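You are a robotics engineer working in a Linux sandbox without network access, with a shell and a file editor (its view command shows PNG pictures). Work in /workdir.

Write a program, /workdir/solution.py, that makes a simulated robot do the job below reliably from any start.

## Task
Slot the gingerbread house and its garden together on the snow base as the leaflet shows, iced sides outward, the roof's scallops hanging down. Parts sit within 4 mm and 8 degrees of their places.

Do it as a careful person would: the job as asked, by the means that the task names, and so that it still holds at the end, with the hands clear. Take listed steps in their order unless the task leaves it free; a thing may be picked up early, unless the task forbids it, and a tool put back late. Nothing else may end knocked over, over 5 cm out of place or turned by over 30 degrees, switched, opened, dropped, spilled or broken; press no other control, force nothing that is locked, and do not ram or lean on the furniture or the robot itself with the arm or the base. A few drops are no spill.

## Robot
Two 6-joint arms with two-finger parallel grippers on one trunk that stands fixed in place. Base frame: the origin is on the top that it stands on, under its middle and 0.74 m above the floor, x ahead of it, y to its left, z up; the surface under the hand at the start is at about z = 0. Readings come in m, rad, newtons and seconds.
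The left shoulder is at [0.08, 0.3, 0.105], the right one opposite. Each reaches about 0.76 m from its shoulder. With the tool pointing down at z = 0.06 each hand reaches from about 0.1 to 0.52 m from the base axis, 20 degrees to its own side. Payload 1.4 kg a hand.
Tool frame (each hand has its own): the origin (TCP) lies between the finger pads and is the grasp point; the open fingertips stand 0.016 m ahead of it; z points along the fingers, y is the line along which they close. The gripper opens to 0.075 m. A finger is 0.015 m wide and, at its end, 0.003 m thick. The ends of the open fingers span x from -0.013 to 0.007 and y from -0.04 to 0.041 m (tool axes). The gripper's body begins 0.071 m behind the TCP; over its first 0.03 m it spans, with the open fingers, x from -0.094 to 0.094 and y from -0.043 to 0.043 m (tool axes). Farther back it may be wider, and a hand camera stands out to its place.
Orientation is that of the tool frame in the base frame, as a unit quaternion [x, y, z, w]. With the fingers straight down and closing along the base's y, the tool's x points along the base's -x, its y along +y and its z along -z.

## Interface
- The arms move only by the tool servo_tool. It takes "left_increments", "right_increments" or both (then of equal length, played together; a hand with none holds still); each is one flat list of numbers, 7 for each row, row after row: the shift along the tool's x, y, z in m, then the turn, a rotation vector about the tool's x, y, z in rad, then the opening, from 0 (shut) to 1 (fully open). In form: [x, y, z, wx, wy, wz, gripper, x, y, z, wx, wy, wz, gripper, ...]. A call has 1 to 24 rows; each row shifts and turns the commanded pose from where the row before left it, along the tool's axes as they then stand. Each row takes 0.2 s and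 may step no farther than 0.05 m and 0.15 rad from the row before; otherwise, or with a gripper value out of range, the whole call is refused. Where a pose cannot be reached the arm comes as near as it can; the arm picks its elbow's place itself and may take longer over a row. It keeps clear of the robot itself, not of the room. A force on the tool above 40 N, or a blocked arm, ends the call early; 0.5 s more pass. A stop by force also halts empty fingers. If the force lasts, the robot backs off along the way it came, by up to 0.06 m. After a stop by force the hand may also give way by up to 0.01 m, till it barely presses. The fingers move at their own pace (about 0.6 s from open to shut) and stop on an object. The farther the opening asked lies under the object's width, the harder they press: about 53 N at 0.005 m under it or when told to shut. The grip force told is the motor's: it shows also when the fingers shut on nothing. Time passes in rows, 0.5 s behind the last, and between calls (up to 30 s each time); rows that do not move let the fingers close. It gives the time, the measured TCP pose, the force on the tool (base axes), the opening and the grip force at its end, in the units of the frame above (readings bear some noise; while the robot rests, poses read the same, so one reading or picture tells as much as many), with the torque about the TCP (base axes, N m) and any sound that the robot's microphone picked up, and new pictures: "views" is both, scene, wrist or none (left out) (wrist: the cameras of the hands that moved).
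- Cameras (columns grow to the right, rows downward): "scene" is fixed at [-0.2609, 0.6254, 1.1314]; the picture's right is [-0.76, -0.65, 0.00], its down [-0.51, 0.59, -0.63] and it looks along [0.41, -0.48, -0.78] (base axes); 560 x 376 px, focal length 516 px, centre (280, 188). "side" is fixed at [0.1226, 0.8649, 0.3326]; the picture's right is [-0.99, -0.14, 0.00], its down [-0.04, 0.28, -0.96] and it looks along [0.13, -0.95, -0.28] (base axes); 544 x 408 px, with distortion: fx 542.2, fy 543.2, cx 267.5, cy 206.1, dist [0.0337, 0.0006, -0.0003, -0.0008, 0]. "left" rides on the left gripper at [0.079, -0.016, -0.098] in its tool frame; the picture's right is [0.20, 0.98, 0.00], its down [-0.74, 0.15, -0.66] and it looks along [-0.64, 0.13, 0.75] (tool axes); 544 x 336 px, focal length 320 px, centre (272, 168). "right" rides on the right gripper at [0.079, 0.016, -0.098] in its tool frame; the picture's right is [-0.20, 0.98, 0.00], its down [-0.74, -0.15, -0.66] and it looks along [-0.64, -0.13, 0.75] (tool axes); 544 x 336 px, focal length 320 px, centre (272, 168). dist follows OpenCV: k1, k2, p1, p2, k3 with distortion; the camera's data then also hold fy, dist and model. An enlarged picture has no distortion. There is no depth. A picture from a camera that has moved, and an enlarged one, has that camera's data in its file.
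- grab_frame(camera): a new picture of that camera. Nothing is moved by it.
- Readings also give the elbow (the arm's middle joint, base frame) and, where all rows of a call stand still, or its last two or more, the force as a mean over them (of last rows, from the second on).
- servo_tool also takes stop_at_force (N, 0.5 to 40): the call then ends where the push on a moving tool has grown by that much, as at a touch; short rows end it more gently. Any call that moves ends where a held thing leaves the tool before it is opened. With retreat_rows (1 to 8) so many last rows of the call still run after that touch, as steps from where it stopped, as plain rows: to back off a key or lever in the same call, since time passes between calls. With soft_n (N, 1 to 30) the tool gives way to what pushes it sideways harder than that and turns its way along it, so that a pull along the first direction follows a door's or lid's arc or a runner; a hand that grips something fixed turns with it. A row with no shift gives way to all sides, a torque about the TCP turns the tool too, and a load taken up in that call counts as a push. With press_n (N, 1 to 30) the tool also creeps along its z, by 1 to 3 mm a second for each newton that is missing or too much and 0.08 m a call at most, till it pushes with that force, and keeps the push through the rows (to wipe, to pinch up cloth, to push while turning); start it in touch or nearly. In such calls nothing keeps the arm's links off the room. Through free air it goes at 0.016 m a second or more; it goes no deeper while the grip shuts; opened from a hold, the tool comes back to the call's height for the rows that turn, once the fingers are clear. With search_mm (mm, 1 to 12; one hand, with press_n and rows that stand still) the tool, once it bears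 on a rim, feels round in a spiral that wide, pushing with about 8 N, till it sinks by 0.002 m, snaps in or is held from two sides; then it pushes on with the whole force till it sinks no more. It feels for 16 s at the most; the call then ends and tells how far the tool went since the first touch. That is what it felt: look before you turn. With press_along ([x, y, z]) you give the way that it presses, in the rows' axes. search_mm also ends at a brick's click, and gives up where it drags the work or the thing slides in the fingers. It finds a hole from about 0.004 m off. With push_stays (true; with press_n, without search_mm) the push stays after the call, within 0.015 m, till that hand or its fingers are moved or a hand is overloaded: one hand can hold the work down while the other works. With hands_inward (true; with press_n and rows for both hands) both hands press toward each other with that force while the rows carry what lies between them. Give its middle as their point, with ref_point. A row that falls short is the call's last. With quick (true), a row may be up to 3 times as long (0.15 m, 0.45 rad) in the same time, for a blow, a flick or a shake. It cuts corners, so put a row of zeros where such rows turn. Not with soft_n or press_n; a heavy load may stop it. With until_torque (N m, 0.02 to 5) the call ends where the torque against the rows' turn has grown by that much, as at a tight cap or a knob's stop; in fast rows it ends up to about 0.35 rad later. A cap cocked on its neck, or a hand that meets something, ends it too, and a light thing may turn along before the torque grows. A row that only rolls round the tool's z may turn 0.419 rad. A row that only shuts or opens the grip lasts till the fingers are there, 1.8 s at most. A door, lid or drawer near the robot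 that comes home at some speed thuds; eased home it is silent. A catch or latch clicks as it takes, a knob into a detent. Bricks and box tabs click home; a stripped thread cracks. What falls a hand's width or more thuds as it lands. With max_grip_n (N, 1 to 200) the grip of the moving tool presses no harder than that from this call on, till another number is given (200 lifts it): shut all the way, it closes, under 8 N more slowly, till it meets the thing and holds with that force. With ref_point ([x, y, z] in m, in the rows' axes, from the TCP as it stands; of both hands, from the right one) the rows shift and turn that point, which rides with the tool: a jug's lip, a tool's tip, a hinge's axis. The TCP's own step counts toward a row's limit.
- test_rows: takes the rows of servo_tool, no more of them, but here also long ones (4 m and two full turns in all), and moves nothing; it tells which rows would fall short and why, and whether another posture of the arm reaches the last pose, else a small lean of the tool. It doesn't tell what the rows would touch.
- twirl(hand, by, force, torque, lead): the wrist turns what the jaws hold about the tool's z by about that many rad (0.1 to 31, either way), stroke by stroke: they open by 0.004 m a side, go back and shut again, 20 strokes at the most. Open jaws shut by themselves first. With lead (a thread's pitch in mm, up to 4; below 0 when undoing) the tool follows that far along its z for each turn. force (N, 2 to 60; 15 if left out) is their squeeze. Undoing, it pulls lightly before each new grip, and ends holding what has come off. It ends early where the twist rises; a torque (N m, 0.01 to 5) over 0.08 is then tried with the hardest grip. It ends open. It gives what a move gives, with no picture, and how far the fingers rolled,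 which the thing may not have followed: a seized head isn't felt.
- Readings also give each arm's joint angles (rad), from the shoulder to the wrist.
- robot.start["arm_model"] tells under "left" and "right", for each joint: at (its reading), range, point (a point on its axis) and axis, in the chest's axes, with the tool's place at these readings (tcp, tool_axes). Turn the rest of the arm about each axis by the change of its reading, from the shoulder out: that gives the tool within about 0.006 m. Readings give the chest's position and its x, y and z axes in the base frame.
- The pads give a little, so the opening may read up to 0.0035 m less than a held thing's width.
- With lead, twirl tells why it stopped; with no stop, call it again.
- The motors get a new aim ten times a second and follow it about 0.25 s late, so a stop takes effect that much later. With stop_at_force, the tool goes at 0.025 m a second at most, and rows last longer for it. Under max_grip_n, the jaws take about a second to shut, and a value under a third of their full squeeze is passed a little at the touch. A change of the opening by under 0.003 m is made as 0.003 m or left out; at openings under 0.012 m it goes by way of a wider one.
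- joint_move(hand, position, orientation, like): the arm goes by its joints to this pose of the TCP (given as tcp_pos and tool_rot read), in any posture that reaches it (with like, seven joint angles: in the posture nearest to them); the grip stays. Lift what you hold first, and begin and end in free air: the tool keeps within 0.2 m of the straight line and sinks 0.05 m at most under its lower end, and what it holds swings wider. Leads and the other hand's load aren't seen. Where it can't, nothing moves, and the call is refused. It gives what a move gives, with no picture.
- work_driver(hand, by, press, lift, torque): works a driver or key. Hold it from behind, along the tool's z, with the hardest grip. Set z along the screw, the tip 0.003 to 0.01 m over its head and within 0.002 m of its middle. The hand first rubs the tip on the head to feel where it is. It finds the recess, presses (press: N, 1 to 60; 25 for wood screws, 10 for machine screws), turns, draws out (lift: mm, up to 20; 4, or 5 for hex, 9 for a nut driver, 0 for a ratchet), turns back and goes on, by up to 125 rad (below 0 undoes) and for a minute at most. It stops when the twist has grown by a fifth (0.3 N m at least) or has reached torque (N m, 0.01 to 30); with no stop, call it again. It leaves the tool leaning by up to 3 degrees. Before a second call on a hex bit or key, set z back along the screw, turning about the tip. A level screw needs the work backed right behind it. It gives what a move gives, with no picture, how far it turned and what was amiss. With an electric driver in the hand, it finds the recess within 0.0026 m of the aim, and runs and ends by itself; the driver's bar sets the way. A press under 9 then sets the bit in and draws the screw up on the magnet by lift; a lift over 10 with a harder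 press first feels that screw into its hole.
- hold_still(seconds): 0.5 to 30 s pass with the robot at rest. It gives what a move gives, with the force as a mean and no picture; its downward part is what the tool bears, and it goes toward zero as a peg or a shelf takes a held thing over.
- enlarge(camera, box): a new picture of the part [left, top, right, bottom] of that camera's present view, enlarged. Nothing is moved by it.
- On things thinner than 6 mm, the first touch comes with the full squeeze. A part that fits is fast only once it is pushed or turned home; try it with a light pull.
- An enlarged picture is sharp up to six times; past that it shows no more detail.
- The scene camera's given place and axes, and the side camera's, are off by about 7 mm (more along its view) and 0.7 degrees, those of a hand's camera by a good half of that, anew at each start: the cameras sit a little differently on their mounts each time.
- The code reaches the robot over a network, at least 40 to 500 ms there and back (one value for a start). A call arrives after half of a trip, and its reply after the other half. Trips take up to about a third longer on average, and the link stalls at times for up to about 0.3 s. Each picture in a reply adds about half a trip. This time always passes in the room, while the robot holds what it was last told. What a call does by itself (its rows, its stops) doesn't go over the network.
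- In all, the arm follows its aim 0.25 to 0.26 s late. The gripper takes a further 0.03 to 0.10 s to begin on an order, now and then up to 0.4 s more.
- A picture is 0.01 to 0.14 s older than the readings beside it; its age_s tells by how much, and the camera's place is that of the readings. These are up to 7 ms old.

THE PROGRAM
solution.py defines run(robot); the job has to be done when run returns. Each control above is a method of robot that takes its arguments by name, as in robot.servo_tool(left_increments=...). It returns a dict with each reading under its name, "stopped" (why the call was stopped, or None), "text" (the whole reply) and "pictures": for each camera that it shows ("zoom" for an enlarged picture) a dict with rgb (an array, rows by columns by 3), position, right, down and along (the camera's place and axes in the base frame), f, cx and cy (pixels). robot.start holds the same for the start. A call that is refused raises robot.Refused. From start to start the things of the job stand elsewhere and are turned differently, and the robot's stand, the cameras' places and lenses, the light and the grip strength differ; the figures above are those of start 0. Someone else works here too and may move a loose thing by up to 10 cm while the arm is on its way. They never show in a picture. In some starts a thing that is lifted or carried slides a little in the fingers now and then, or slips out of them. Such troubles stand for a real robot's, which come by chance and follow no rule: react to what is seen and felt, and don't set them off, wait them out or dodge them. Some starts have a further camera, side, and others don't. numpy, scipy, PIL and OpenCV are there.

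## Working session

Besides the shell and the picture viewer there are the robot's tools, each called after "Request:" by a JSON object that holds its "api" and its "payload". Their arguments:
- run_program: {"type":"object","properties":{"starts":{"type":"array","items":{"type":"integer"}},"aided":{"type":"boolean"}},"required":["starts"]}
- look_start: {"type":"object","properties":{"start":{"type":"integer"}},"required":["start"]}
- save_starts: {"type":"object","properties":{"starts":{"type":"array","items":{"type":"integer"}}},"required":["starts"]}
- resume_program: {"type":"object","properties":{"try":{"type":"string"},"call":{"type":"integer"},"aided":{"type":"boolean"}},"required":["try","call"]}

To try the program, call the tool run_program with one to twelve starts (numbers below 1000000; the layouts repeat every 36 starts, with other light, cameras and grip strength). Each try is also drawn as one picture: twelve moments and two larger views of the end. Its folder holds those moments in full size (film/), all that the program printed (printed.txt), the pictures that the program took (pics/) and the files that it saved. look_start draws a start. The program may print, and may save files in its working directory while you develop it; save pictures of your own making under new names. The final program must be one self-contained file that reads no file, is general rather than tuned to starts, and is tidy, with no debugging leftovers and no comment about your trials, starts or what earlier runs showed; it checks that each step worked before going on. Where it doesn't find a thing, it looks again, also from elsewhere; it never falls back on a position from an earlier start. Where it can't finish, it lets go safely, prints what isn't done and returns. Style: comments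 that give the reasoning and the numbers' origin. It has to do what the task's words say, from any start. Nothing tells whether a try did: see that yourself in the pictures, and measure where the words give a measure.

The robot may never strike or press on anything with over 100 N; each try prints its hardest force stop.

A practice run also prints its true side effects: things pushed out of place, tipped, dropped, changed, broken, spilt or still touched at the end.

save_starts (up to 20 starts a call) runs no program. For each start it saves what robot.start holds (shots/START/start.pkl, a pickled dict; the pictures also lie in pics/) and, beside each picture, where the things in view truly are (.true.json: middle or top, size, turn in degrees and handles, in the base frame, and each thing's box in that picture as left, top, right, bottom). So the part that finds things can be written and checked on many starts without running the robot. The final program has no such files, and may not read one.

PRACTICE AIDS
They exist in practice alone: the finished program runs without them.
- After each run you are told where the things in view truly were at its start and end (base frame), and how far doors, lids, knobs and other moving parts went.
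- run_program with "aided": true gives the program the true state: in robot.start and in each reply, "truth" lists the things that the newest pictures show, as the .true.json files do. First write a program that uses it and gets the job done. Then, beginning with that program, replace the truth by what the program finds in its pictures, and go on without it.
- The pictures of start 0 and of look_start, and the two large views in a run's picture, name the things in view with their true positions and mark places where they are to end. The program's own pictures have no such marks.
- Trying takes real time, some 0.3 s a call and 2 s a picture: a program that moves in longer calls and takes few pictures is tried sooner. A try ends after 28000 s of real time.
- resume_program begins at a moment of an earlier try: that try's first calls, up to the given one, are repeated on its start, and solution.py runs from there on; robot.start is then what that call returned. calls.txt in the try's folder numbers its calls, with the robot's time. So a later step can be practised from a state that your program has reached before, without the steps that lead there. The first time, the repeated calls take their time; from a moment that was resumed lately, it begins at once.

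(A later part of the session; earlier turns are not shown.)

```bash
cd /workdir/dev; cat x_full.py; echo ------; cat x_res.py; echo -----; cat dbg.py | head -150
```

```text
from dbg import *
#--
full_trace()
run=guarded(run)
------
from dbg import *
#--
full_trace()
def main(robot):
    b,=resume('/workdir/runs/@RUN/c_@CK.pkl',robot)
    for p in b.places: p.failed=getattr(p,'failed',[])
    for p in b.places[:@UPTO]:
        if b.is_open(p): b.fill(p)
    with b.trying('review'): b.review()
    print([p.name for p in b.places if not p.part])
run=guarded(main)
-----
from job import *
#--
import pickle,time,os,sys,traceback,copy
np.set_printoptions(precision=1,suppress=True,linewidth=220)
LOG=[];NF=[0];T0=time.time()
def say(*a):
    with open('log.txt','a') as f: print('[%d %.0f]'%(CALLS[0],time.time()-T0),*a,file=f)
CALLS=[0];MARK=[0];LIMIT=[330,7500]
class Cap(BaseException): pass
class Rec:
    def __init__(s,robot): s.r=robot;s.start=robot.start;s.Refused=robot.Refused;s.last=None
    def __getattr__(s,n):
        if n.startswith('__'): raise AttributeError(n)
        def f(**k):
            CALLS[0]+=1
            if CALLS[0]-MARK[0]>LIMIT[0] or time.time()-T0>LIMIT[1]: raise Cap()
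            r=getattr(s.r,n)(**k);s.last=r
            LOG.append((CALLS[0],n,k,{a:b for a,b in r.items() if a!='pictures'}))
            if r.get('stopped') or 'sound' in r['text'] or 'heard' in r['text']: say('REPLY',r.get('stopped'),[l for l in r['text'].splitlines() if 'sound' in l or 'heard' in l])
            return r
        return f
def overlay(fit,k=0,scale=1.5):
    p=fit.probes[k];v=p.view
    im=cv2.resize(np.ascontiguousarray(v.rgb[:,:,::-1]),None,fx=scale,fy=scale,interpolation=cv2.INTER_CUBIC)
    if len(p.px):
        at=p.linearise([])[0];found,score=p.peaks(at,1.0)
        good=(score>0.65)&(np.abs(found-at)<1.2)
        for q,g in zip(p.px+p.normal*at[:,None],good):
            cv2.circle(im,tuple(np.rint(((q+0.5)*scale-0.5)*16).astype(int)),14,(0,255,0) if g else (255,0,255),-1,cv2.LINE_AA,4)
    return im
def dump(obj,name):
    class P(pickle.Pickler):
        def persistent_id(s,o):
            if isinstance(o,Rec) or type(o).__name__=='FakeRobot': return 'robot'
            for k,v in NAMED.items():
                if o is v: return k
        def reducer_override(s,o):
            if type(o) is View: return (_mkview,({k:v for k,v in o.__dict__.items() if k not in('log','mount')},),{'mount':o.mount})
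            return NotImplemented
    with open(name,'wb') as f: P(f).dump(obj)
def _mkview(d):
    v=View.__new__(View);v.__dict__.update(d);v.log=np.log(v.rgb.astype(np.float32)+12);return v
NAMED={**{'S_'+k:v for k,v in SHAPES.items()},'POLE':POLE,'ROOM':ROOM,**{'L%d'%k:v for k,v in LINK_SHAPES.items()},**{'c_'+c.__name__:c for c in(Thing,View,Tie,Shape,Arm,Cell,Grasps,Balls,Builder,Place,Leg)},'BLANKET':BLANKET,'mk':_mkview}
def load(name,robot):
    class U(pickle.Unpickler):
        def persistent_load(s,k): return robot if k=='robot' else NAMED[k]
    with open(name,'rb') as f: o=U(f).load()
    for c in o:
        if isinstance(c,Cell): c.arms['left'].partner,c.arms['right'].partner=c.arms['right'],c.arms['left']
    return o
_fit=Cell.fit;FITS=[]
_run=Fit.run
def run_(s): FITS.append(s);return _run(s)
Fit.run=run_
SAVE=[True]
def save_fit(f,n):
    if not SAVE[0]: return
    ims=[overlay(f,i,1.0) for i in range(len(f.probes))];H=max(i.shape[0] for i in ims)
    cv2.imwrite('f%03d.jpg'%n,np.hstack([np.pad(i,((0,H-i.shape[0]),(0,0),(0,0))) for i in ims]))
def fit_(self,views,focus=None,*a,**k):
    NF[0]+=1
    if SAVE[0]: dump((self,views,(focus,)+a,k),'f%03d.pkl'%NF[0])
    self.scenery();before={arm.hand:arm.tool() for arm in self.arms.values()};seats={h:x.seat for h,x in self.arms.items()}
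    del FITS[:];t=time.time();r=_fit(self,views,focus,*a,**k)
    f=min(FITS,key=lambda f:abs(f.support(focus.thing)-r)) if focus else FITS[0]
    s='fit %d %.1fs x%d%s share %.2f'%(NF[0],time.time()-t,len(FITS),'W' if f is not FITS[0] else '',r)
    for v in views: s+=' | %s f%.0f %.2f d%s'%(v.mount.name,v.f,f.support(view=v),twist(inv(before[v.mount.name])@v.mount.T)*1e3 if v.mount.name in before else '')
    for th in f.free:
        if th.name in SHAPES: s+='\n      %s %.2f at %s sd %s'%(th.name,f.support(th),show(th.T),np.sqrt(np.diag(f.spread(th)))*1e3)
    for h,x in self.arms.items():
        if x.held:
            d=twist(x.seat@inv(seats[h]))*1e3;s+=' seat d%s'%d
            if np.linalg.norm(d[:3])>2.5 or abs(d[4])>50: say('SEATJUMP',NF[0],d,'share %.2f'%r)
    say(s);save_fit(f,NF[0])
    return r
_polish=Cell.polish
def polish_(self,focus,snaps,*a):
    NF[0]+=1;del FITS[:];r=_polish(self,focus,snaps,*a)
    f=min(FITS,key=lambda f:abs(f.support(focus.thing)-r))
    say('polish',NF[0],focus.thing.name,'%.2f'%r,'x%d'%len(FITS),show(focus.thing.T));save_fit(f,NF[0]);return r
def show(T): return '%s %s'%(T[:3,3]*1e3,Rot.from_matrix(T[:3,:3]).as_euler('xyz',degrees=True))
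_regain=Cell.regain
def regain_(self,arm,*a):
    T=arm.tool();_regain(self,arm,*a);del FITS[:]
    d=twist(inv(T)@arm.tool())*1e3
    if np.abs(d).max()>1e-6: say('REGAIN',NF[0],arm.hand,d,'q',arm.q)
def install(): Cell.fit=fit_;Cell.polish=polish_;Cell.regain=regain_
def checkpoint(obj,tag):
    dump((CALLS[0],obj),'c_%s.pkl'%tag);say('CHECKPOINT',tag,'call',CALLS[0])
def resume(path,robot):
    n,obj=load(path,robot);MARK[0]=CALLS[0]=n;return obj
def onethread():
    import ctypes,warnings,resource
    warnings.showwarning=lambda m,c,f,l,*a: say('WARN',m,l)
    say({k:v for k,v in os.environ.items() if 'THREAD' in k},os.cpu_count())
    cv2.setNumThreads(1)
        lib=ctypes.CDLL(path)
        for n in ('scipy_openblas_set_num_threads64_','scipy_openblas_set_num_threads','openblas_set_num_threads64_','openblas_set_num_threads'):
            if hasattr(lib,n): getattr(lib,n)(1)
_print=print
def print(*a,**k):
    if 'file' not in k: say('PRINT',*a)
    _print(*a,**k)
def guarded(main):
    def run(robot):
        install();onethread()
        try: main(Rec(robot))
        except Cap: say('CAP');print('CAP')
        except Exception: say(traceback.format_exc());print(traceback.format_exc()[-600:])
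        say('END cpu %.0f'%time.process_time())
        pickle.dump(LOG,open('calls.pkl','wb'))
    return run

def trace(cls,*names):
    for n in names:
        def wrap(f,n=n):
            def g(self,*a,**k):
                c=CALLS[0]
                try: r=f(self,*a,**k)
                except Exception as e:
                    say('  !',n,type(e).__name__,[getattr(x,'name',x) for x in e.args],traceback.format_exc() if isinstance(e,ValueError) else '');raise
                arm=self if isinstance(self,Arm) else a[0] if a and isinstance(a[0],Arm) else a[0].arm if a and isinstance(a[0],Leg) else None
                t=''
                if arm is not None:
                    t=arm.hand+' tcp '+show(arm.tool())+' open %.1f F%.1f'%(arm.opening*1e3,arm.squeeze)
                    if arm.held and PLACE:
                        P=arm.tool()@arm.seat;G=PLACE[0].goal();tips=TIPS[PLACE[0].kind]
                        t=arm.hand[0]+' tips %s rot %s F%.1f f%s'%(np.array2string(((move(P,tips)-move(G,tips))*1e3).ravel()),np.degrees(twist(P@inv(G))[3:]),arm.squeeze,arm.force)
                elif a and isinstance(a[0],Thing): t=a[0].name+' '+show(a[0].T)
                elif a and isinstance(a[0],Place): t=a[0].name+' '+(show(a[0].part.T) if a[0].part else 'EMPTY')
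                out='' if r is None or isinstance(r,(dict,Fit,View)) else r.name if isinstance(r,Place) else '%.2f'%r if isinstance(r,float) else r
                if n=='spot': out='%.2f %s'%(r[0],show(r[1]));t=a[0].name
                if isinstance(r,Leg): out='%s %s -> %s grasp %s w%.0f'%(r.arm.hand,show(r.part.T),r.place.name+' '+show(r.place.T),show(r.grasp),r.width*1e3)
                say('  >',n,'(%d)'%(CALLS[0]-c),t,out)
                return r
            return g
        setattr(cls,n,wrap(getattr(cls,n)))
PLACE=[]
def full_trace():
    trace(Builder,'next_leg','approach','take','look','bring','insert','deliver','inspect','confirm','fill','spot','find','likeness','review','straighten','lift','mesh')
    trace(Arm,'pinch','dip')
    t0=Arm.settle
    def settle(s,T,p,*a):
        c=CALLS[0];r=t0(s,T,p,*a);say('  settle (%d)'%(CALLS[0]-c),r*1e3,a);return r
    Arm.settle=settle
    s0=Arm.slide
    def slide(s,T,*a):
        r=s0(s,T,*a);m=np.linalg.norm((s.tool()-T)[:3,3])
        if m>.004: say('SLIDEMISS %.1f'%(m*1e3),s.hand,s.held and s.held.name,s.force,'in tool',twist(inv(T)@s.tool())*1e3,'dq',(s.q-s.joints(T))*1e3)
```

```bash
cd /workdir/runs/073_start21; ls pics | grep png | sort -n | tail -52 | tr '\n' ' '; python3 - <<'E'
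import cv2,glob,os,numpy as np
fs=sorted(glob.glob('pics/*.png'),key=lambda f:int(os.path.basename(f).split('_')[0]))
fs=fs[-20:]
ims=[]
for f in fs:
    im=cv2.resize(cv2.imread(f),(400,247));cv2.putText(im,os.path.basename(f),(5,18),0,0.6,(0,255,255),2);ims.append(im)
cv2.imwrite('/tmp/m21.jpg',np.vstack([np.hstack(ims[i:i+4]) for i in range(0,20,4)]))
E
sed -n '/    def plan(self/,/^    def holding/p' /workdir/solution.py | head -150
```

```text
1308_left.png 1311_right.png 1312_zoom.png 1313_left.png 1320_right.png 1324_right.png 1331_right.png 1335_right.png 1350_right.png 1351_zoom.png 1352_left.png 1358_right.png 1359_zoom.png 1360_left.png 1364_right.png 1365_zoom.png 1366_left.png 1368_right.png 1369_zoom.png 1370_left.png 1373_right.png 1374_zoom.png 1375_left.png 1387_right.png 1389_right.png 1403_right.png 1404_zoom.png 1405_left.png 1408_right.png 1409_zoom.png 1410_left.png 1412_right.png 1413_zoom.png 1414_left.png 1416_right.png 1417_zoom.png 1418_left.png 1421_right.png 1422_zoom.png 1423_left.png 1431_left.png 1436_left.png 1442_right.png 1446_right.png 1451_right.png 1454_right.png 1460_left.png 1463_left.png 1469_right.png 1472_right.png 1479_left.png 1483_left.png     def plan(self, part, place, rests=(), strict=True):
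        """The cost of the best way to get a part to its place by way of any rests, and that way's first leg.
        Whatever is like a leg that has failed costs more."""
        grasps, arms = GRASPS[part.name], list(self.arms.values())
        entry = place.entry * 1000 if self.is_near(part, place) else SUNK.get(part.name, 9)
        stops = [Place('origin', part.name, upright(part), entry), place, *rests]

        def cost(arm, stop):
            tools = stop.goal() @ grasps.poses
            return (grasp_costs(arm, tools, grasps.back, grasps.opening, stop, self.fixtures(arm, part), strict)
                    + sum(leg.blame * leg.likeness(tools) for leg in place.failed if leg.arm is arm))
        costs = np.array([[cost(arm, stop) for arm in arms] for stop in stops])
        legs = costs.min(2)[:, None] + costs.min(2) + grasps.cost + REGRIP
        total, following = dijkstra(legs.min((2, 3)), indices=1, return_predecessors=True)
        if np.isinf(total[0]):
            return np.inf, None
        stop = following[0]
        a, c = np.unravel_index(legs[0, stop].argmin(), legs.shape[2:])
        return total[0], Leg(arms[a], part, stops[0], stops[stop], c, costs[[0, stop], a, :, c].argmin(1))

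    @staticmethod
    def is_near(part, place):
        return np.linalg.norm((part.T - place.T)[:3, 3] * (1, 1, 0.3)) < 0.025

    def spares(self, place):
        """The parts that could fill a place. One that sits badly in it comes before all others."""
        placed = [other.part for other in self.places]
        parts = [part for part in self.parts if part.name == place.kind and part not in placed]
        return [part for part in parts if self.is_near(part, place)] or parts

    def next_leg(self, place):
        """The next pick and place toward filling this place, or None if there is no part or no way."""
        while self.lost:
            self.seek(self.lost[0])
            del self.lost[0]
        if not self.spares(place):
            self.snapshots = []
            self.seek(self.unseen(place.kind))
        ways = [self.plan(part, place) for part in self.spares(place)]
        # A regrip is thought about only if the straight way costs more than the regrip alone would, and a tight way last.
        for strict, bearable in ((True, 2 * REGRIP + 1), (False, 1000)):
            if all(cost > bearable for cost, _ in ways):
                ways = [self.plan(part, place, self.rests(part), strict) for part in self.spares(place)]
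        return min(ways, key=lambda way: way[0])[1] if ways else None

    def aim(self, leg):
        """The tool's pose for the grasp. There is known to be room for it only near where it was planned."""
        T = upright(leg.part) @ leg.grasp
        off = twist(inv(leg.origin.T @ leg.grasp) @ T)
        if np.linalg.norm(off[:3]) + 0.06 * np.linalg.norm(off[3:]) > 0.009:
            raise Stopped('the part has moved')
        return T

    def approach(self, leg):
        """Brings the open hand in front of the part, and makes sure that the part is still there."""
        arm, part = leg.arm, leg.part
        ends = [self.aim(leg), leg.end]
        self.make_room(arm, self.needs(arm, ends + [arm.withdrawn(T, leg.back) for T in ends]))
        arm.open_to(leg.opening)
        self.travel(arm, arm.destination(arm.withdrawn(ends[0], leg.back)))
        view = self.picture(arm.hand)
        share = self.fit([view], self.resting(part), upsets=turn(1, np.array([-0.18, 0.18])) if is_slotted(part) else ())
        # A part that is hidden, or seen edge-on, shows few of its edges too. One that is gone shows the colours behind it.
        if share < SEEN and share + self.likeness(part, [(view, self.hiders())]) < -0.1:
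            raise Lost(part)
        arm.settle(arm.withdrawn(self.aim(leg), leg.back), np.zeros(3), 0.002, 3)

    @staticmethod
    def close(leg):
        """Closes the fingers with 3 to 7 N, as gingerbread may snap from about 9 N on. Tells whether the part is in them."""
        arm, kind = leg.arm, leg.part.name
        if kind == 'stick':
            arm.clamp(7)
            return abs(arm.opening - leg.width) < 0.003
        # Squeezes are in mm. A pinch varies by some tenths, so the same one gets a few tries before a harder one.
        # A gumdrop tapers, so it is felt for in steps. It is light, and needs less force.
        if kind == 'gumdrop':
            squeezes, least = (1.1, 1.5, 2, 2, 2.5, 3), 1.8
        elif leg.width < 0.0075:
            squeezes, least = (0.5, 0.5, 0.5, 0.5, 0.8, 0.8), 3.5
        else:
            squeezes, least = (1, 1, 1, 1.4, 1.4), 2.8
        for squeeze in squeezes:
            if arm.pinch(leg.width, squeeze / 1000) > least:
                return True
            arm.open_to(leg.opening)
        return False

    def options(self, leg, place):
        """What it costs to leave the part at a place, as it sits in the fingers, for each of its symmetries.
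        It is let go a little above the place."""
        arm, part = leg.arm, leg.part
        tools = shift(0, 0, 0.002) @ place.goal() @ GRASPS[part.name].symmetries @ inv(arm.seat)
        return grasp_costs(arm, tools, leg.back, leg.opening, place, self.fixtures(arm, part), strict=False)

    def stand_up(self, leg):
        """Straddles a leaning plate with the fingers wider apart, and draws it upright."""
        arm, part, T, wide = leg.arm, leg.part, self.aim(leg), leg.opening + 0.025
        astride = shift(1.2 * (part.T @ leg.grasp - T)[:3, 3] * (1, 1, 0)) @ T
        if not clearance(arm, arm.joints(astride)[None], wide, self.fixtures(arm, part))[0] > 0:
            raise NoWay('no room beside the leaning part')
        arm.open_to(wide)
        for stage in (arm.withdrawn(astride, leg.back), astride, T):
            arm.slide(stage)
        arm.open_to(leg.opening)
        part.T = upright(part)

    def take(self, leg):
        """Slides the open fingers round the part and grips it, in a way that will do at the leg's other end too."""
        arm, part = leg.arm, leg.part

        def miss():
            return np.linalg.norm((arm.tool() - self.aim(leg))[:3, 3])
        if upright(part) is part.T:
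            arm.slide(self.aim(leg))
        else:
            self.stand_up(leg)
        if miss() > 0.007:
            leg.blame = 3
            raise Stopped('the hand is held up')
        self.fit([self.picture(arm.hand)], self.resting(part))
        for _ in range(3):
            arm.settle(self.aim(leg), np.zeros(3), 0.0012)
            arm.relax()
            if miss() < 0.004:
                if not self.close(leg):
                    raise Lost(part)
                # The pads centre the part and turn it flat between them.
                off = twist(inv(arm.tool()) @ part.T @ leg.grasp) * (1, 0, 1, 0, 1, 0)
                arm.seat = screw(off) @ inv(leg.grasp)
                if np.isfinite(self.options(leg, leg.place).min()):
                    arm.held = part
                    return
                arm.open_to(leg.opening)
        leg.blame = 3
        raise Stopped('the hand does not get a good grip')

    @contextmanager
    def holding(self, leg):
```

View /tmp/m21.jpg

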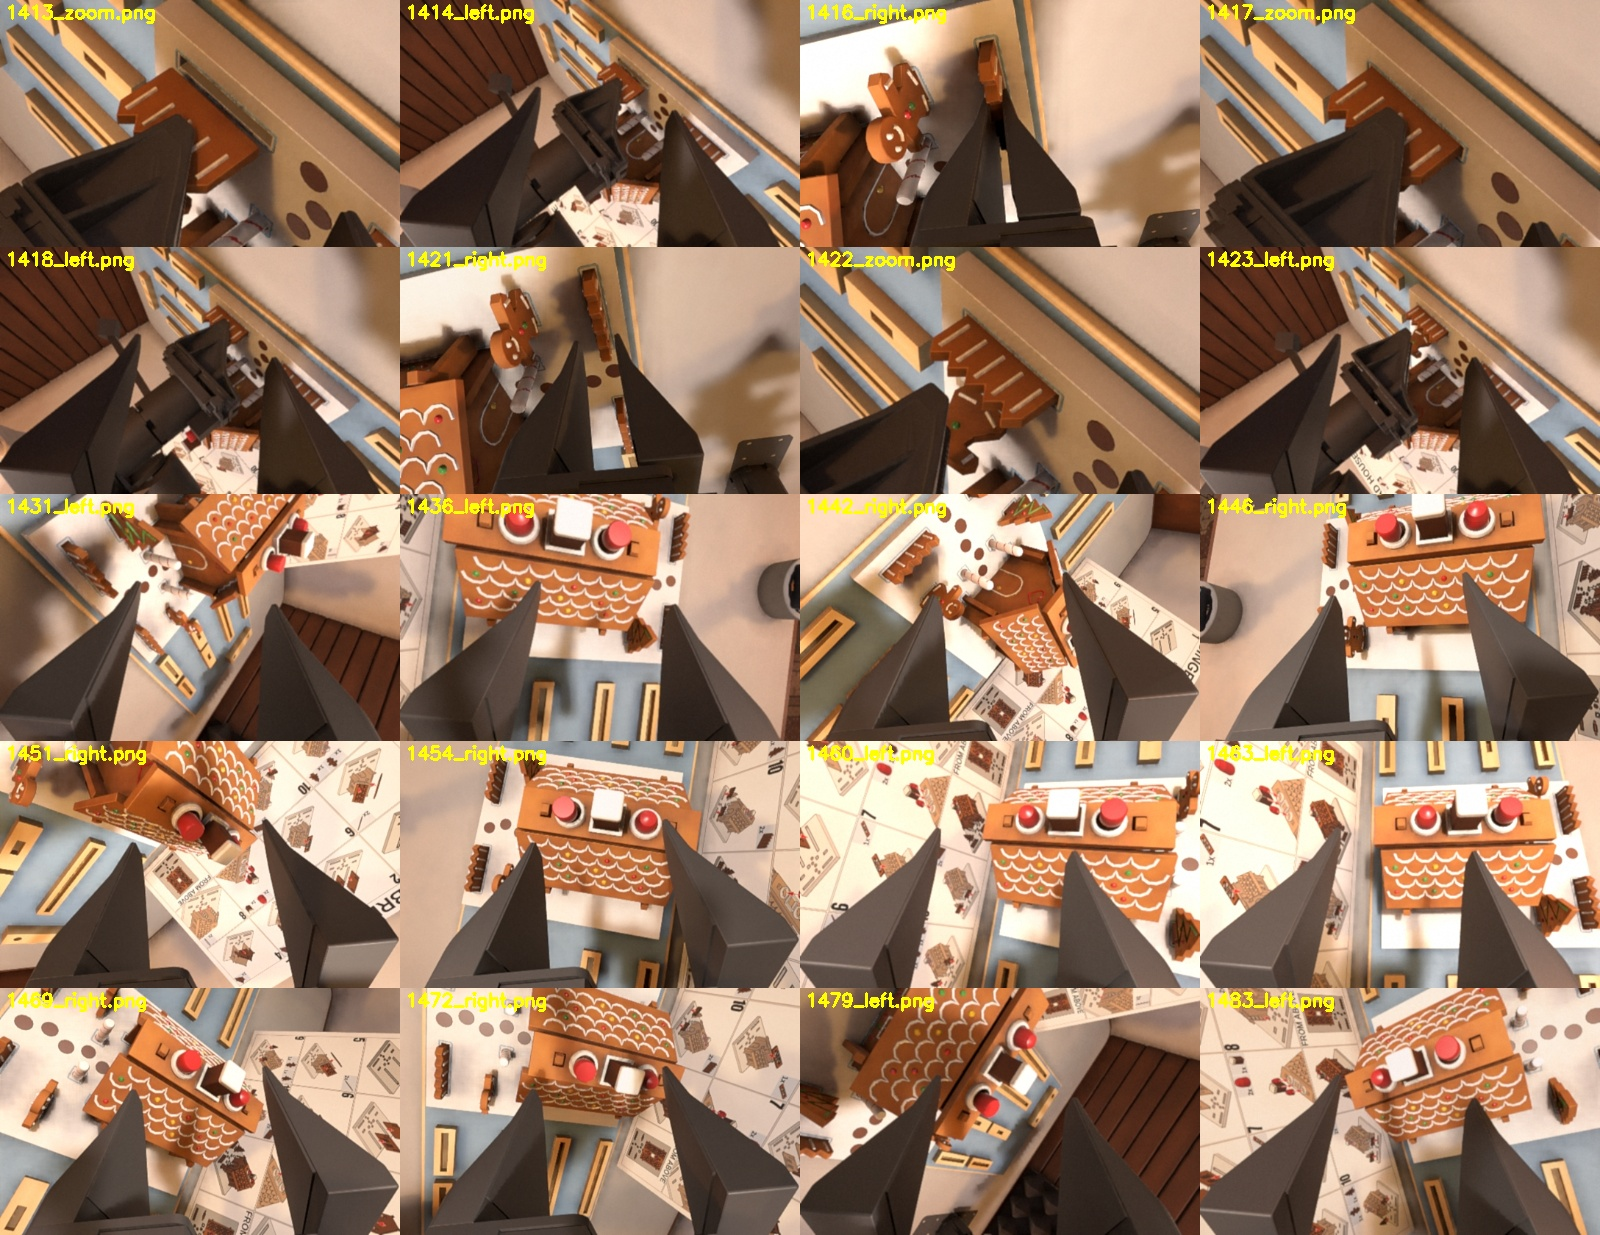

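```bash
cd /workdir/runs; python3 - <<'E'
import cv2,glob,os,numpy as np
rows=[]
for s in range(20,26):
    fs=sorted(glob.glob(f'073_start{s}/pics/*.png'),key=lambda f:int(os.path.basename(f).split('_')[0]))
    fs=[f for f in fs if 'zoom' not in f][-4:]
    if s==21: fs=[f'073_start21/pics/{n}.png' for n in('1436_left','1446_right','1454_right','1460_left')]
    ims=[]
    for f in fs:
        im=cv2.imread(f);b,g,r=[im[...,i].astype(float) for i in range(3)]
        m=(r>90)&(g<0.36*r)&(b>0.8*g)
        ys,xs=np.nonzero(m)
        cx,cy=(int(np.median(xs)*0+ (np.percentile(xs,10)+np.percentile(xs,90))/2),int(np.median(ys))) if len(xs)>20 else (272,168)
        x0=int(np.clip(cx-100,0,344));y0=int(np.clip(cy-50,0,236))
        c=cv2.resize(im[y0:y0+100,x0:x0+200],None,fx=2,fy=2,interpolation=cv2.INTER_CUBIC)
        cv2.putText(c,f'{s} '+os.path.basename(f),(5,190),0,0.5,(0,255,255),1);ims.append(c)
    rows.append(np.hstack(ims))
cv2.imwrite('/tmp/g.jpg',np.vstack(rows))
E
```

```text
(no output)
```

View /tmp/g.jpg

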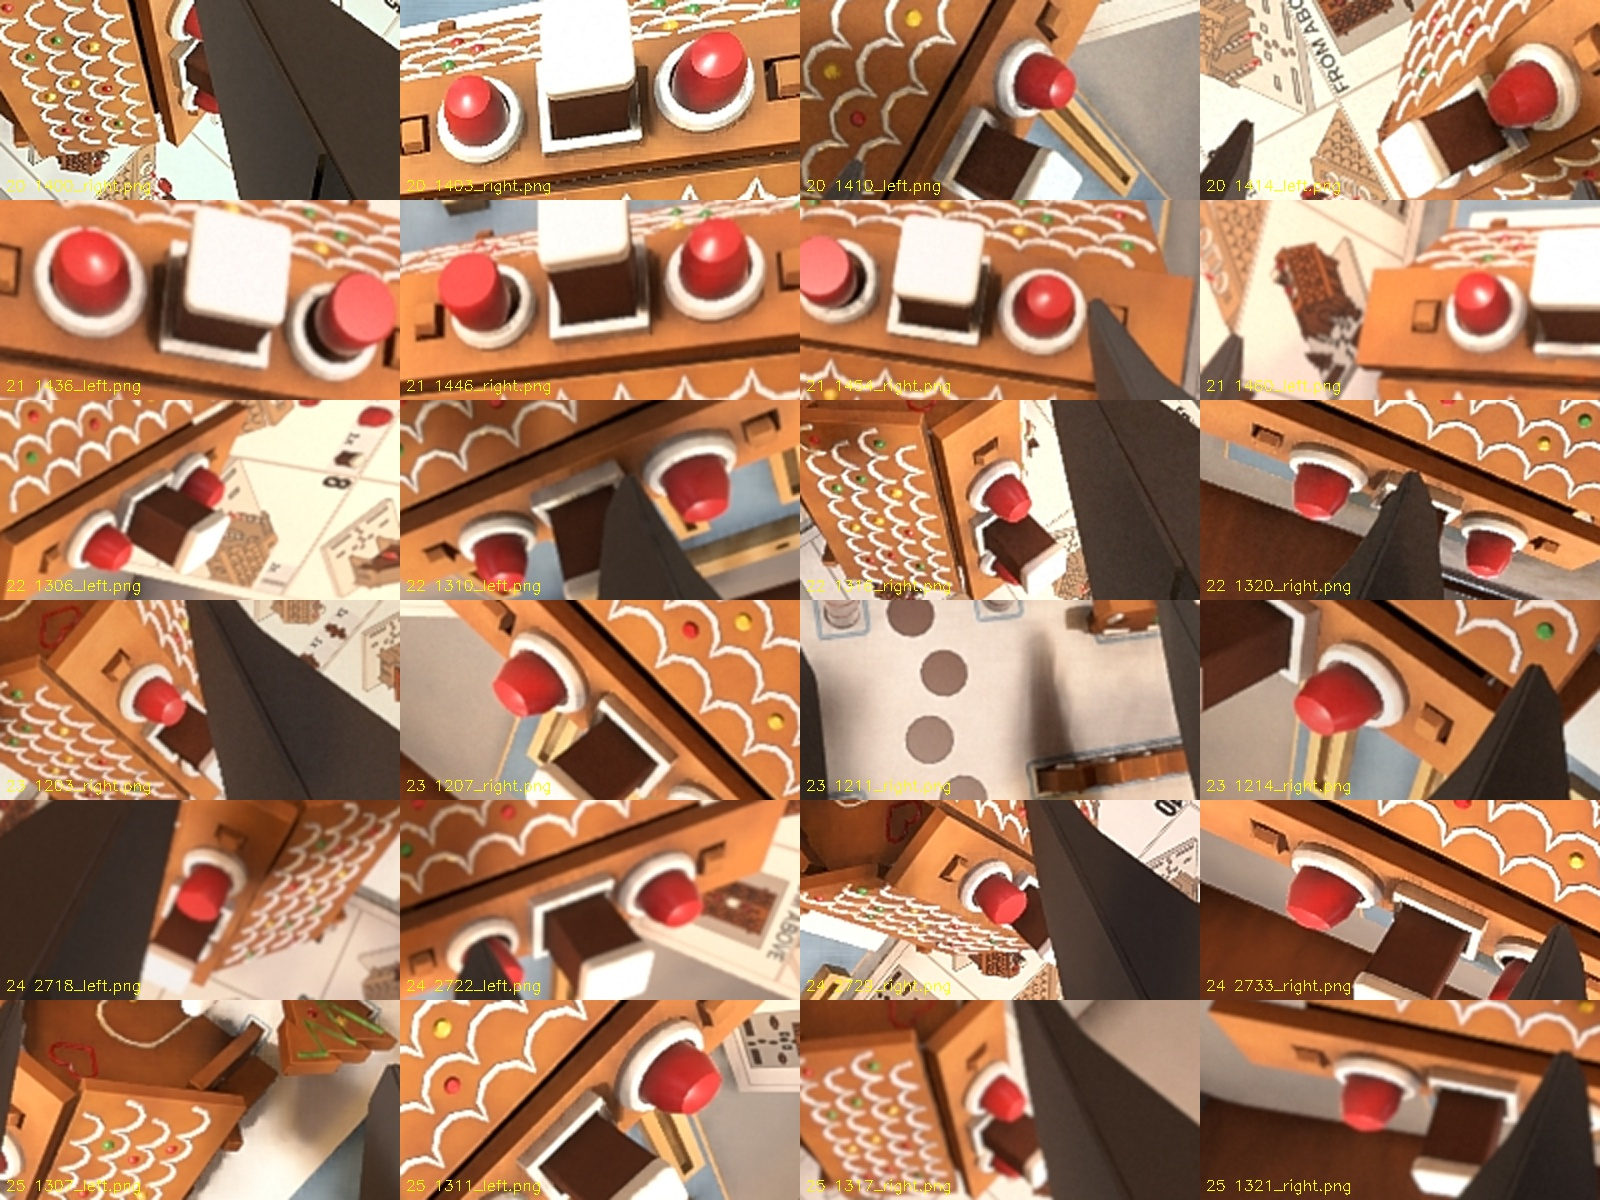

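```bash
cd /workdir/dev; wc -l *.py | tail -30; sed -n 1,290p job.py
```

```text
   326 arm.py
    27 build.py
    41 cal.py
     9 calp.py
   373 cell.py
   162 dbg.py
   578 job.py
   116 kin.py
   141 model.py
    20 off.py
   170 plan.py
     8 sh.py
   207 shape.py
    12 t.py
    16 tc.py
    49 v.py
   404 vision.py
    11 x.py
     4 x_full.py
    24 x_grip056.py
    11 x_res.py
  2709 total
from cell import *
#--
# ---------------------------------------------------------------------------------------------------------------
# The job: the leaflet's places, and how a part is taken, carried, slotted in and checked.
# ---------------------------------------------------------------------------------------------------------------
# The points of each kind of part (mm) that have to find their way into a slot, or over a peg.
TIPS = {kind: np.array([(0, -u, 0), (0, u, 0)]) / 1000 for kind, u in
        dict(wall=70, roof=52, door=45, window=45, tree=14, man=14, fence=30, chimney=12, stick=0, gumdrop=0).items()}
TIPS['ridge'] = np.array([(-0.052, 0, 0), (0.052, 0, 0)])
SUNK = dict(stick=15, ridge=0, gumdrop=0, chimney=0)  # how deep (mm) a part sits in its rack; the plates by 9 mm
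MESH = 0.03  # the height over its place at which a gable's slots reach the foot of the walls' slots
GRASPS = {kind: Grasps(kind) for kind in SKINS}
REGRIP = 1.5  # the cost of one more pick and place, on the scale of grasp_costs
CLEARINGS = [(245, -340), (310, -340), (280, -200), (420, 390)]  # bare spots on the mat (mm)
SEATED = [0.002, 0.002, 0.002, 0.03, 0.08, 0.03]  # the spread of a part that has just been let go
NUDGED = [0.0008, 0.0008, 0.0003, 0.005, 0.015, 0.01]  # and how far it may have been pushed since it was inspected
# How a small part may sit askew in its place: a sweet caught on the rim, a stick jammed in its hole.
ASKEW = {kind: [about((0, 0, pivot), screw((0, 0, 0.003, tilt * np.cos(a), tilt * np.sin(a), 0)))
                for a in np.arange(8) * np.pi / 4]
         for kind, pivot, tilt in (('gumdrop', 0, 0.45), ('chimney', 0.018, 0.75), ('stick', 0, 0.3))}
LEANING = [0.003, 0.003, 0.003, 0.2, 0.2, 0.03]  # the spread about each of those
SURE = 0.6  # a sweet shows half its edges even when it sits askew, so it takes more than that


class Lost(Exception):
    """A part (the argument) is not where it was thought to be."""


def is_slotted(part):
    """Whether this is a plate that stands in a slot. It has room to lean there by up to 15 degrees."""
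    return part.name not in (*SWEETS, 'stick', 'ridge') and part.T[2, 2] > 0.95 and part.T[2, 3] < 0.02


def upright(part):
    """The pose in which a part is gripped. The wrist can't follow a plate that leans much, so that is stood up first."""
    lean = np.arcsin(-part.T[2, 0]) if is_slotted(part) else 0
    return part.T @ about((0, 0, 0.0045), turn(1, -lean)) if abs(lean) > 0.05 else part.T


class Place:
    """Where a part is to go. `entry`: the height above it (mm) at which the part has to find its slot.
    `anchors`: points in the part's frame (mm) and the places of the parts that take them. `over`: places that it shuts in."""

    def __init__(self, name, kind, T, entry, anchors=(), over=()):
        self.name, self.kind, self.T, self.anchors = name, kind, T, anchors
        self.entry, self.rise = entry / 1000, entry / 1000 + 0.014
        # From this height on the part is let go. In a plain slot a plate falls home by itself, where a push might snap it.
        self.near = 0.0055 if entry and not anchors and kind != 'stick' else 0.004
        self.carriers = list(dict.fromkeys(place for _, place in anchors))
        self.needs = self.carriers + list(over)
        self.part = self.seen = None
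        self.failed = []  # the legs that were meant to fill it

    def ties(self):
        return [Tie(place.part, None, place.seen, NUDGED) for place in self.carriers]

    def goal(self):
        """The place, shifted and turned about the upright to where the parts that carry it truly stand."""
        if not self.anchors or not all(place.part for place in self.carriers):
            return self.T
        drawn = move(self.T, np.array([point for point, place in self.anchors]) / 1000)
        true = np.array([move(place.part.T @ inv(place.T), p) for p, (_, place) in zip(drawn, self.anchors)])
        a, b = ((p - p.mean(0)) @ (1, 1j, 0) for p in (drawn, true))
        return shift(true.mean(0)) @ turn(2, np.angle(np.vdot(a, b))) @ shift(-drawn.mean(0)) @ self.T

    def holds(self, part, T=None):
        """Whether the part sits at its goal (or at T) as closely as the task asks: tips and middle within 4 mm, not tilted."""
        T, points = self.goal() if T is None else T, np.vstack([TIPS[self.kind], part.shape.middle])
        miss = np.linalg.norm(move(part.T @ GRASPS[self.kind].symmetries, points) - move(T, points), axis=2)
        return miss.max(1).min() < 0.004 and part.T[:3, 2] @ T[:3, 2] > np.cos(np.radians(7))


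def leaflet():
    """The places, in the leaflet's order."""
    walls = [Place(f'{name} wall', 'wall', at(HOUSE_X, HOUSE_Y + 45 * s, SLOT_Z, -90 * s), 10) for name, s in SIDE.items()]
    gables = [Place(f'{kind} gable', kind, at(HOUSE_X + 52 * s, HOUSE_Y, SNOW_Z, 90 + 90 * s), 60,
                    [((0, -45 * s, 35), walls[0]), ((0, 45 * s, 35), walls[1])]) for kind, s in (('window', 1), ('door', -1))]
    slope = shift(-LUG / 1000, 0, (SLOPE - LUG) / 1000) @ turn(1, np.pi / 4) @ shift(-0.0035, 0, 0)
    roofs = [Place(f'{name} roof', 'roof', at(HOUSE_X, HOUSE_Y, SNOW_Z, -90 * s) @ slope, 0,
                   [((0, 52 * s, 0), gables[0]), ((0, -52 * s, 0), gables[1])]) for name, s in SIDE.items()]
    top = SNOW_Z + SHOULDER
    ridge = Place('ridge', 'ridge', at(HOUSE_X, HOUSE_Y, top), 11.7,
                  [((52, 0, 10), gables[0]), ((-52, 0, 10), gables[1])], roofs)
    sweets = [Place(name, name.split()[-1], at(HOUSE_X + x, HOUSE_Y, top + 8), 6, [((d, 0, 0), ridge) for d in (-9, 9)])
              for name, x in (('back gumdrop', 31), ('front gumdrop', -31), ('chimney', 0))]
    garden = [Place(name, name.split()[-1], at(x, HOUSE_Y + y, SLOT_Z), 10)
              for name, x, y in (('left stick', 302, 26), ('right stick', 302, -26), ('tree', 288, 72), ('man', 288, -72),
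                                 ('left fence', 238, 60), ('right fence', 238, -60))]
    return walls + gables + roofs + [ridge] + sweets + garden


class Leg:
    """One pick and place. The part is held by its grasp c; `symmetry` tells which way round at either end."""

    def __init__(self, arm, part, origin, place, c, symmetry):
        grasps = GRASPS[part.name]
        self.arm, self.part, self.origin, self.place = arm, part, origin, place
        self.grasp, self.end = grasps.poses[symmetry[0], c], place.goal() @ grasps.poses[symmetry[1], c]
        self.width, self.opening, self.back = grasps.width[c], grasps.opening[c], grasps.back[c]
        self.blame = 1  # what a failure of this leg adds to the cost of doing the same again

    def likeness(self, tools):
        """How alike poses of this arm's tool are to the leg's ends: 1 at either, 0.15 from about 35 degrees or 0.17 m off."""
        off = [np.linalg.norm((tools - T) * (1, 1, 1, 5), axis=(-2, -1)) for T in (self.origin.T @ self.grasp, self.end)]
        return np.maximum(1 - np.min(off, 0), 0.15)


class Builder(Cell):
    def __init__(self, robot):
        super().__init__(robot)
        self.places = leaflet()
        self.lost = [self.unseen(kind) for kind in SWEETS]

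    @staticmethod
    def unseen(kind):
        """A part that is yet to be found. The search for it begins in front of the right arm."""
        return Thing(kind, SHAPES[kind], at(330, -300, 0))

    def seek(self, part):
        """Finds a part anew. Its last place counts as taken till the search is over."""
        likely = [part.T] + [place.T for place in (*self.places, *self.rests(part)) if place.kind == part.name]
        found = self.find(part, np.array(likely))
        self.parts = [other for other in self.parts if other is not part] + [part] * found

    def rests(self, part):
        """Free places where a part can be stood down to be gripped anew."""
        kind = part.name
        if kind in SWEETS:
            poses = [at(x, y, MAT_Z, yaw) for x, y in CLEARINGS for yaw in (0, 45)]
            if part.T[2, 2] < 0.5:  # one that lies may have to be turned round first
                poses += [at(x, y, MAT_Z + 1000 * part.shape.high[0], yaw) @ turn(1, np.pi / 2) @ shift(-part.shape.middle)
                          for x, y in CLEARINGS[:3] for yaw in range(0, 360, 90)]
        elif kind == 'ridge':  # across two of the long racks
            poses = [at(x, y, 21, yaw) for x, y in ((275, 230), (427, 230), (437, -190)) for yaw in (-25, 0, 25)]
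        elif kind == 'stick':
            poses = [T for name, T in RACKED if name == kind]
        else:
            half = min(part.shape.high[1] * 1000, 75)
            poses = [at(x, y, RACK_Z, yaw) for x, y, _, slot in RACKS if slot > half for yaw in (0, 180)]
        others = [other for other in self.parts if other is not part]
        return [Place('rest', kind, T, SUNK.get(kind, 9))
                for T in poses if gaps(move(T, SKINS[kind]), np.zeros(1), others) > 0.002]

    def plan(self, part, place, rests=(), strict=True):
        """The cost of the best way to get a part to its place by way of any rests, and that way's first leg.
        Whatever is like a leg that has failed costs more."""
        grasps, arms = GRASPS[part.name], list(self.arms.values())
        entry = place.entry * 1000 if self.is_near(part, place) else SUNK.get(part.name, 9)
        stops = [Place('origin', part.name, upright(part), entry), place, *rests]

        def cost(arm, stop):
            tools = stop.goal() @ grasps.poses
            return (grasp_costs(arm, tools, grasps.back, grasps.opening, stop, self.fixtures(arm, part), strict)
                    + sum(leg.blame * leg.likeness(tools) for leg in place.failed if leg.arm is arm))
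        costs = np.array([[cost(arm, stop) for arm in arms] for stop in stops])
        legs = costs.min(2)[:, None] + costs.min(2) + grasps.cost + REGRIP
        total, following = dijkstra(legs.min((2, 3)), indices=1, return_predecessors=True)
        if np.isinf(total[0]):
            return np.inf, None
        stop = following[0]
        a, c = np.unravel_index(legs[0, stop].argmin(), legs.shape[2:])
        return total[0], Leg(arms[a], part, stops[0], stops[stop], c, costs[[0, stop], a, :, c].argmin(1))

    @staticmethod
    def is_near(part, place):
        return np.linalg.norm((part.T - place.T)[:3, 3] * (1, 1, 0.3)) < 0.025

    def spares(self, place):
        """The parts that could fill a place. One that sits badly in it comes before all others."""
        placed = [other.part for other in self.places]
        parts = [part for part in self.parts if part.name == place.kind and part not in placed]
        return [part for part in parts if self.is_near(part, place)] or parts

    def next_leg(self, place):
        """The next pick and place toward filling this place, or None if there is no part or no way."""
        while self.lost:
            self.seek(self.lost[0])
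            del self.lost[0]
        if not self.spares(place):
            self.snapshots = []
            self.seek(self.unseen(place.kind))
        ways = [self.plan(part, place) for part in self.spares(place)]
        # A regrip is thought about only if the straight way costs more than the regrip alone would, and a tight way last.
        for strict, bearable in ((True, 2 * REGRIP + 1), (False, 1000)):
            if all(cost > bearable for cost, _ in ways):
                ways = [self.plan(part, place, self.rests(part), strict) for part in self.spares(place)]
        return min(ways, key=lambda way: way[0])[1] if ways else None

    def aim(self, leg):
        """The tool's pose for the grasp. There is known to be room for it only near where it was planned."""
        T = upright(leg.part) @ leg.grasp
        off = twist(inv(leg.origin.T @ leg.grasp) @ T)
        if np.linalg.norm(off[:3]) + 0.06 * np.linalg.norm(off[3:]) > 0.009:
            raise Stopped('the part has moved')
        return T

    def approach(self, leg):
        """Brings the open hand in front of the part, and makes sure that the part is still there."""
        arm, part = leg.arm, leg.part
        ends = [self.aim(leg), leg.end]
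        self.make_room(arm, self.needs(arm, ends + [arm.withdrawn(T, leg.back) for T in ends]))
        arm.open_to(leg.opening)
        self.travel(arm, arm.destination(arm.withdrawn(ends[0], leg.back)))
        view = self.picture(arm.hand)
        share = self.fit([view], self.resting(part), upsets=turn(1, np.array([-0.18, 0.18])) if is_slotted(part) else ())
        # A part that is hidden, or seen edge-on, shows few of its edges too. One that is gone shows the colours behind it.
        if share < SEEN and share + self.likeness(part, [(view, self.hiders())]) < -0.1:
            raise Lost(part)
        arm.settle(arm.withdrawn(self.aim(leg), leg.back), np.zeros(3), 0.002, 3)

    @staticmethod
    def close(leg):
        """Closes the fingers with 3 to 7 N, as gingerbread may snap from about 9 N on. Tells whether the part is in them."""
        arm, kind = leg.arm, leg.part.name
        if kind == 'stick':
            arm.clamp(7)
            return abs(arm.opening - leg.width) < 0.003
        # Squeezes are in mm. A pinch varies by some tenths, so the same one gets a few tries before a harder one.
        # A gumdrop tapers, so it is felt for in steps. It is light, and needs less force.
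        if kind == 'gumdrop':
            squeezes, least = (1.1, 1.5, 2, 2, 2.5, 3), 1.8
        elif leg.width < 0.0075:
            squeezes, least = (0.5, 0.5, 0.5, 0.5, 0.8, 0.8), 3.5
        else:
            squeezes, least = (1, 1, 1, 1.4, 1.4), 2.8
        for squeeze in squeezes:
            if arm.pinch(leg.width, squeeze / 1000) > least:
                return True
            arm.open_to(leg.opening)
        return False

    def options(self, leg, place):
        """What it costs to leave the part at a place, as it sits in the fingers, for each of its symmetries.
        It is let go a little above the place."""
        arm, part = leg.arm, leg.part
        tools = shift(0, 0, 0.002) @ place.goal() @ GRASPS[part.name].symmetries @ inv(arm.seat)
        return grasp_costs(arm, tools, leg.back, leg.opening, place, self.fixtures(arm, part), strict=False)

    def stand_up(self, leg):
        """Straddles a leaning plate with the fingers wider apart, and draws it upright."""
        arm, part, T, wide = leg.arm, leg.part, self.aim(leg), leg.opening + 0.025
        astride = shift(1.2 * (part.T @ leg.grasp - T)[:3, 3] * (1, 1, 0)) @ T
        if not clearance(arm, arm.joints(astride)[None], wide, self.fixtures(arm, part))[0] > 0:
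            raise NoWay('no room beside the leaning part')
        arm.open_to(wide)
        for stage in (arm.withdrawn(astride, leg.back), astride, T):
            arm.slide(stage)
        arm.open_to(leg.opening)
        part.T = upright(part)

    def take(self, leg):
        """Slides the open fingers round the part and grips it, in a way that will do at the leg's other end too."""
        arm, part = leg.arm, leg.part

        def miss():
            return np.linalg.norm((arm.tool() - self.aim(leg))[:3, 3])
        if upright(part) is part.T:
            arm.slide(self.aim(leg))
        else:
            self.stand_up(leg)
        if miss() > 0.007:
            leg.blame = 3
            raise Stopped('the hand is held up')
        self.fit([self.picture(arm.hand)], self.resting(part))
        for _ in range(3):
            arm.settle(self.aim(leg), np.zeros(3), 0.0012)
            arm.relax()
            if miss() < 0.004:
                if not self.close(leg):
                    raise Lost(part)
                # The pads centre the part and turn it flat between them.
                off = twist(inv(arm.tool()) @ part.T @ leg.grasp) * (1, 0, 1, 0, 1, 0)
                arm.seat = screw(off) @ inv(leg.grasp)
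                if np.isfinite(self.options(leg, leg.place).min()):
                    arm.held = part
                    return
                arm.open_to(leg.opening)
        leg.blame = 3
        raise Stopped('the hand does not get a good grip')

    @contextmanager
    def holding(self, leg):
        """Grips a part. Whatever happens then, the hand ends open and drawn back."""
        arm, self.snapshots = leg.arm, []
        self.approach(leg)
        try:
            self.take(leg)
            yield
        finally:
            self.scenery()
```

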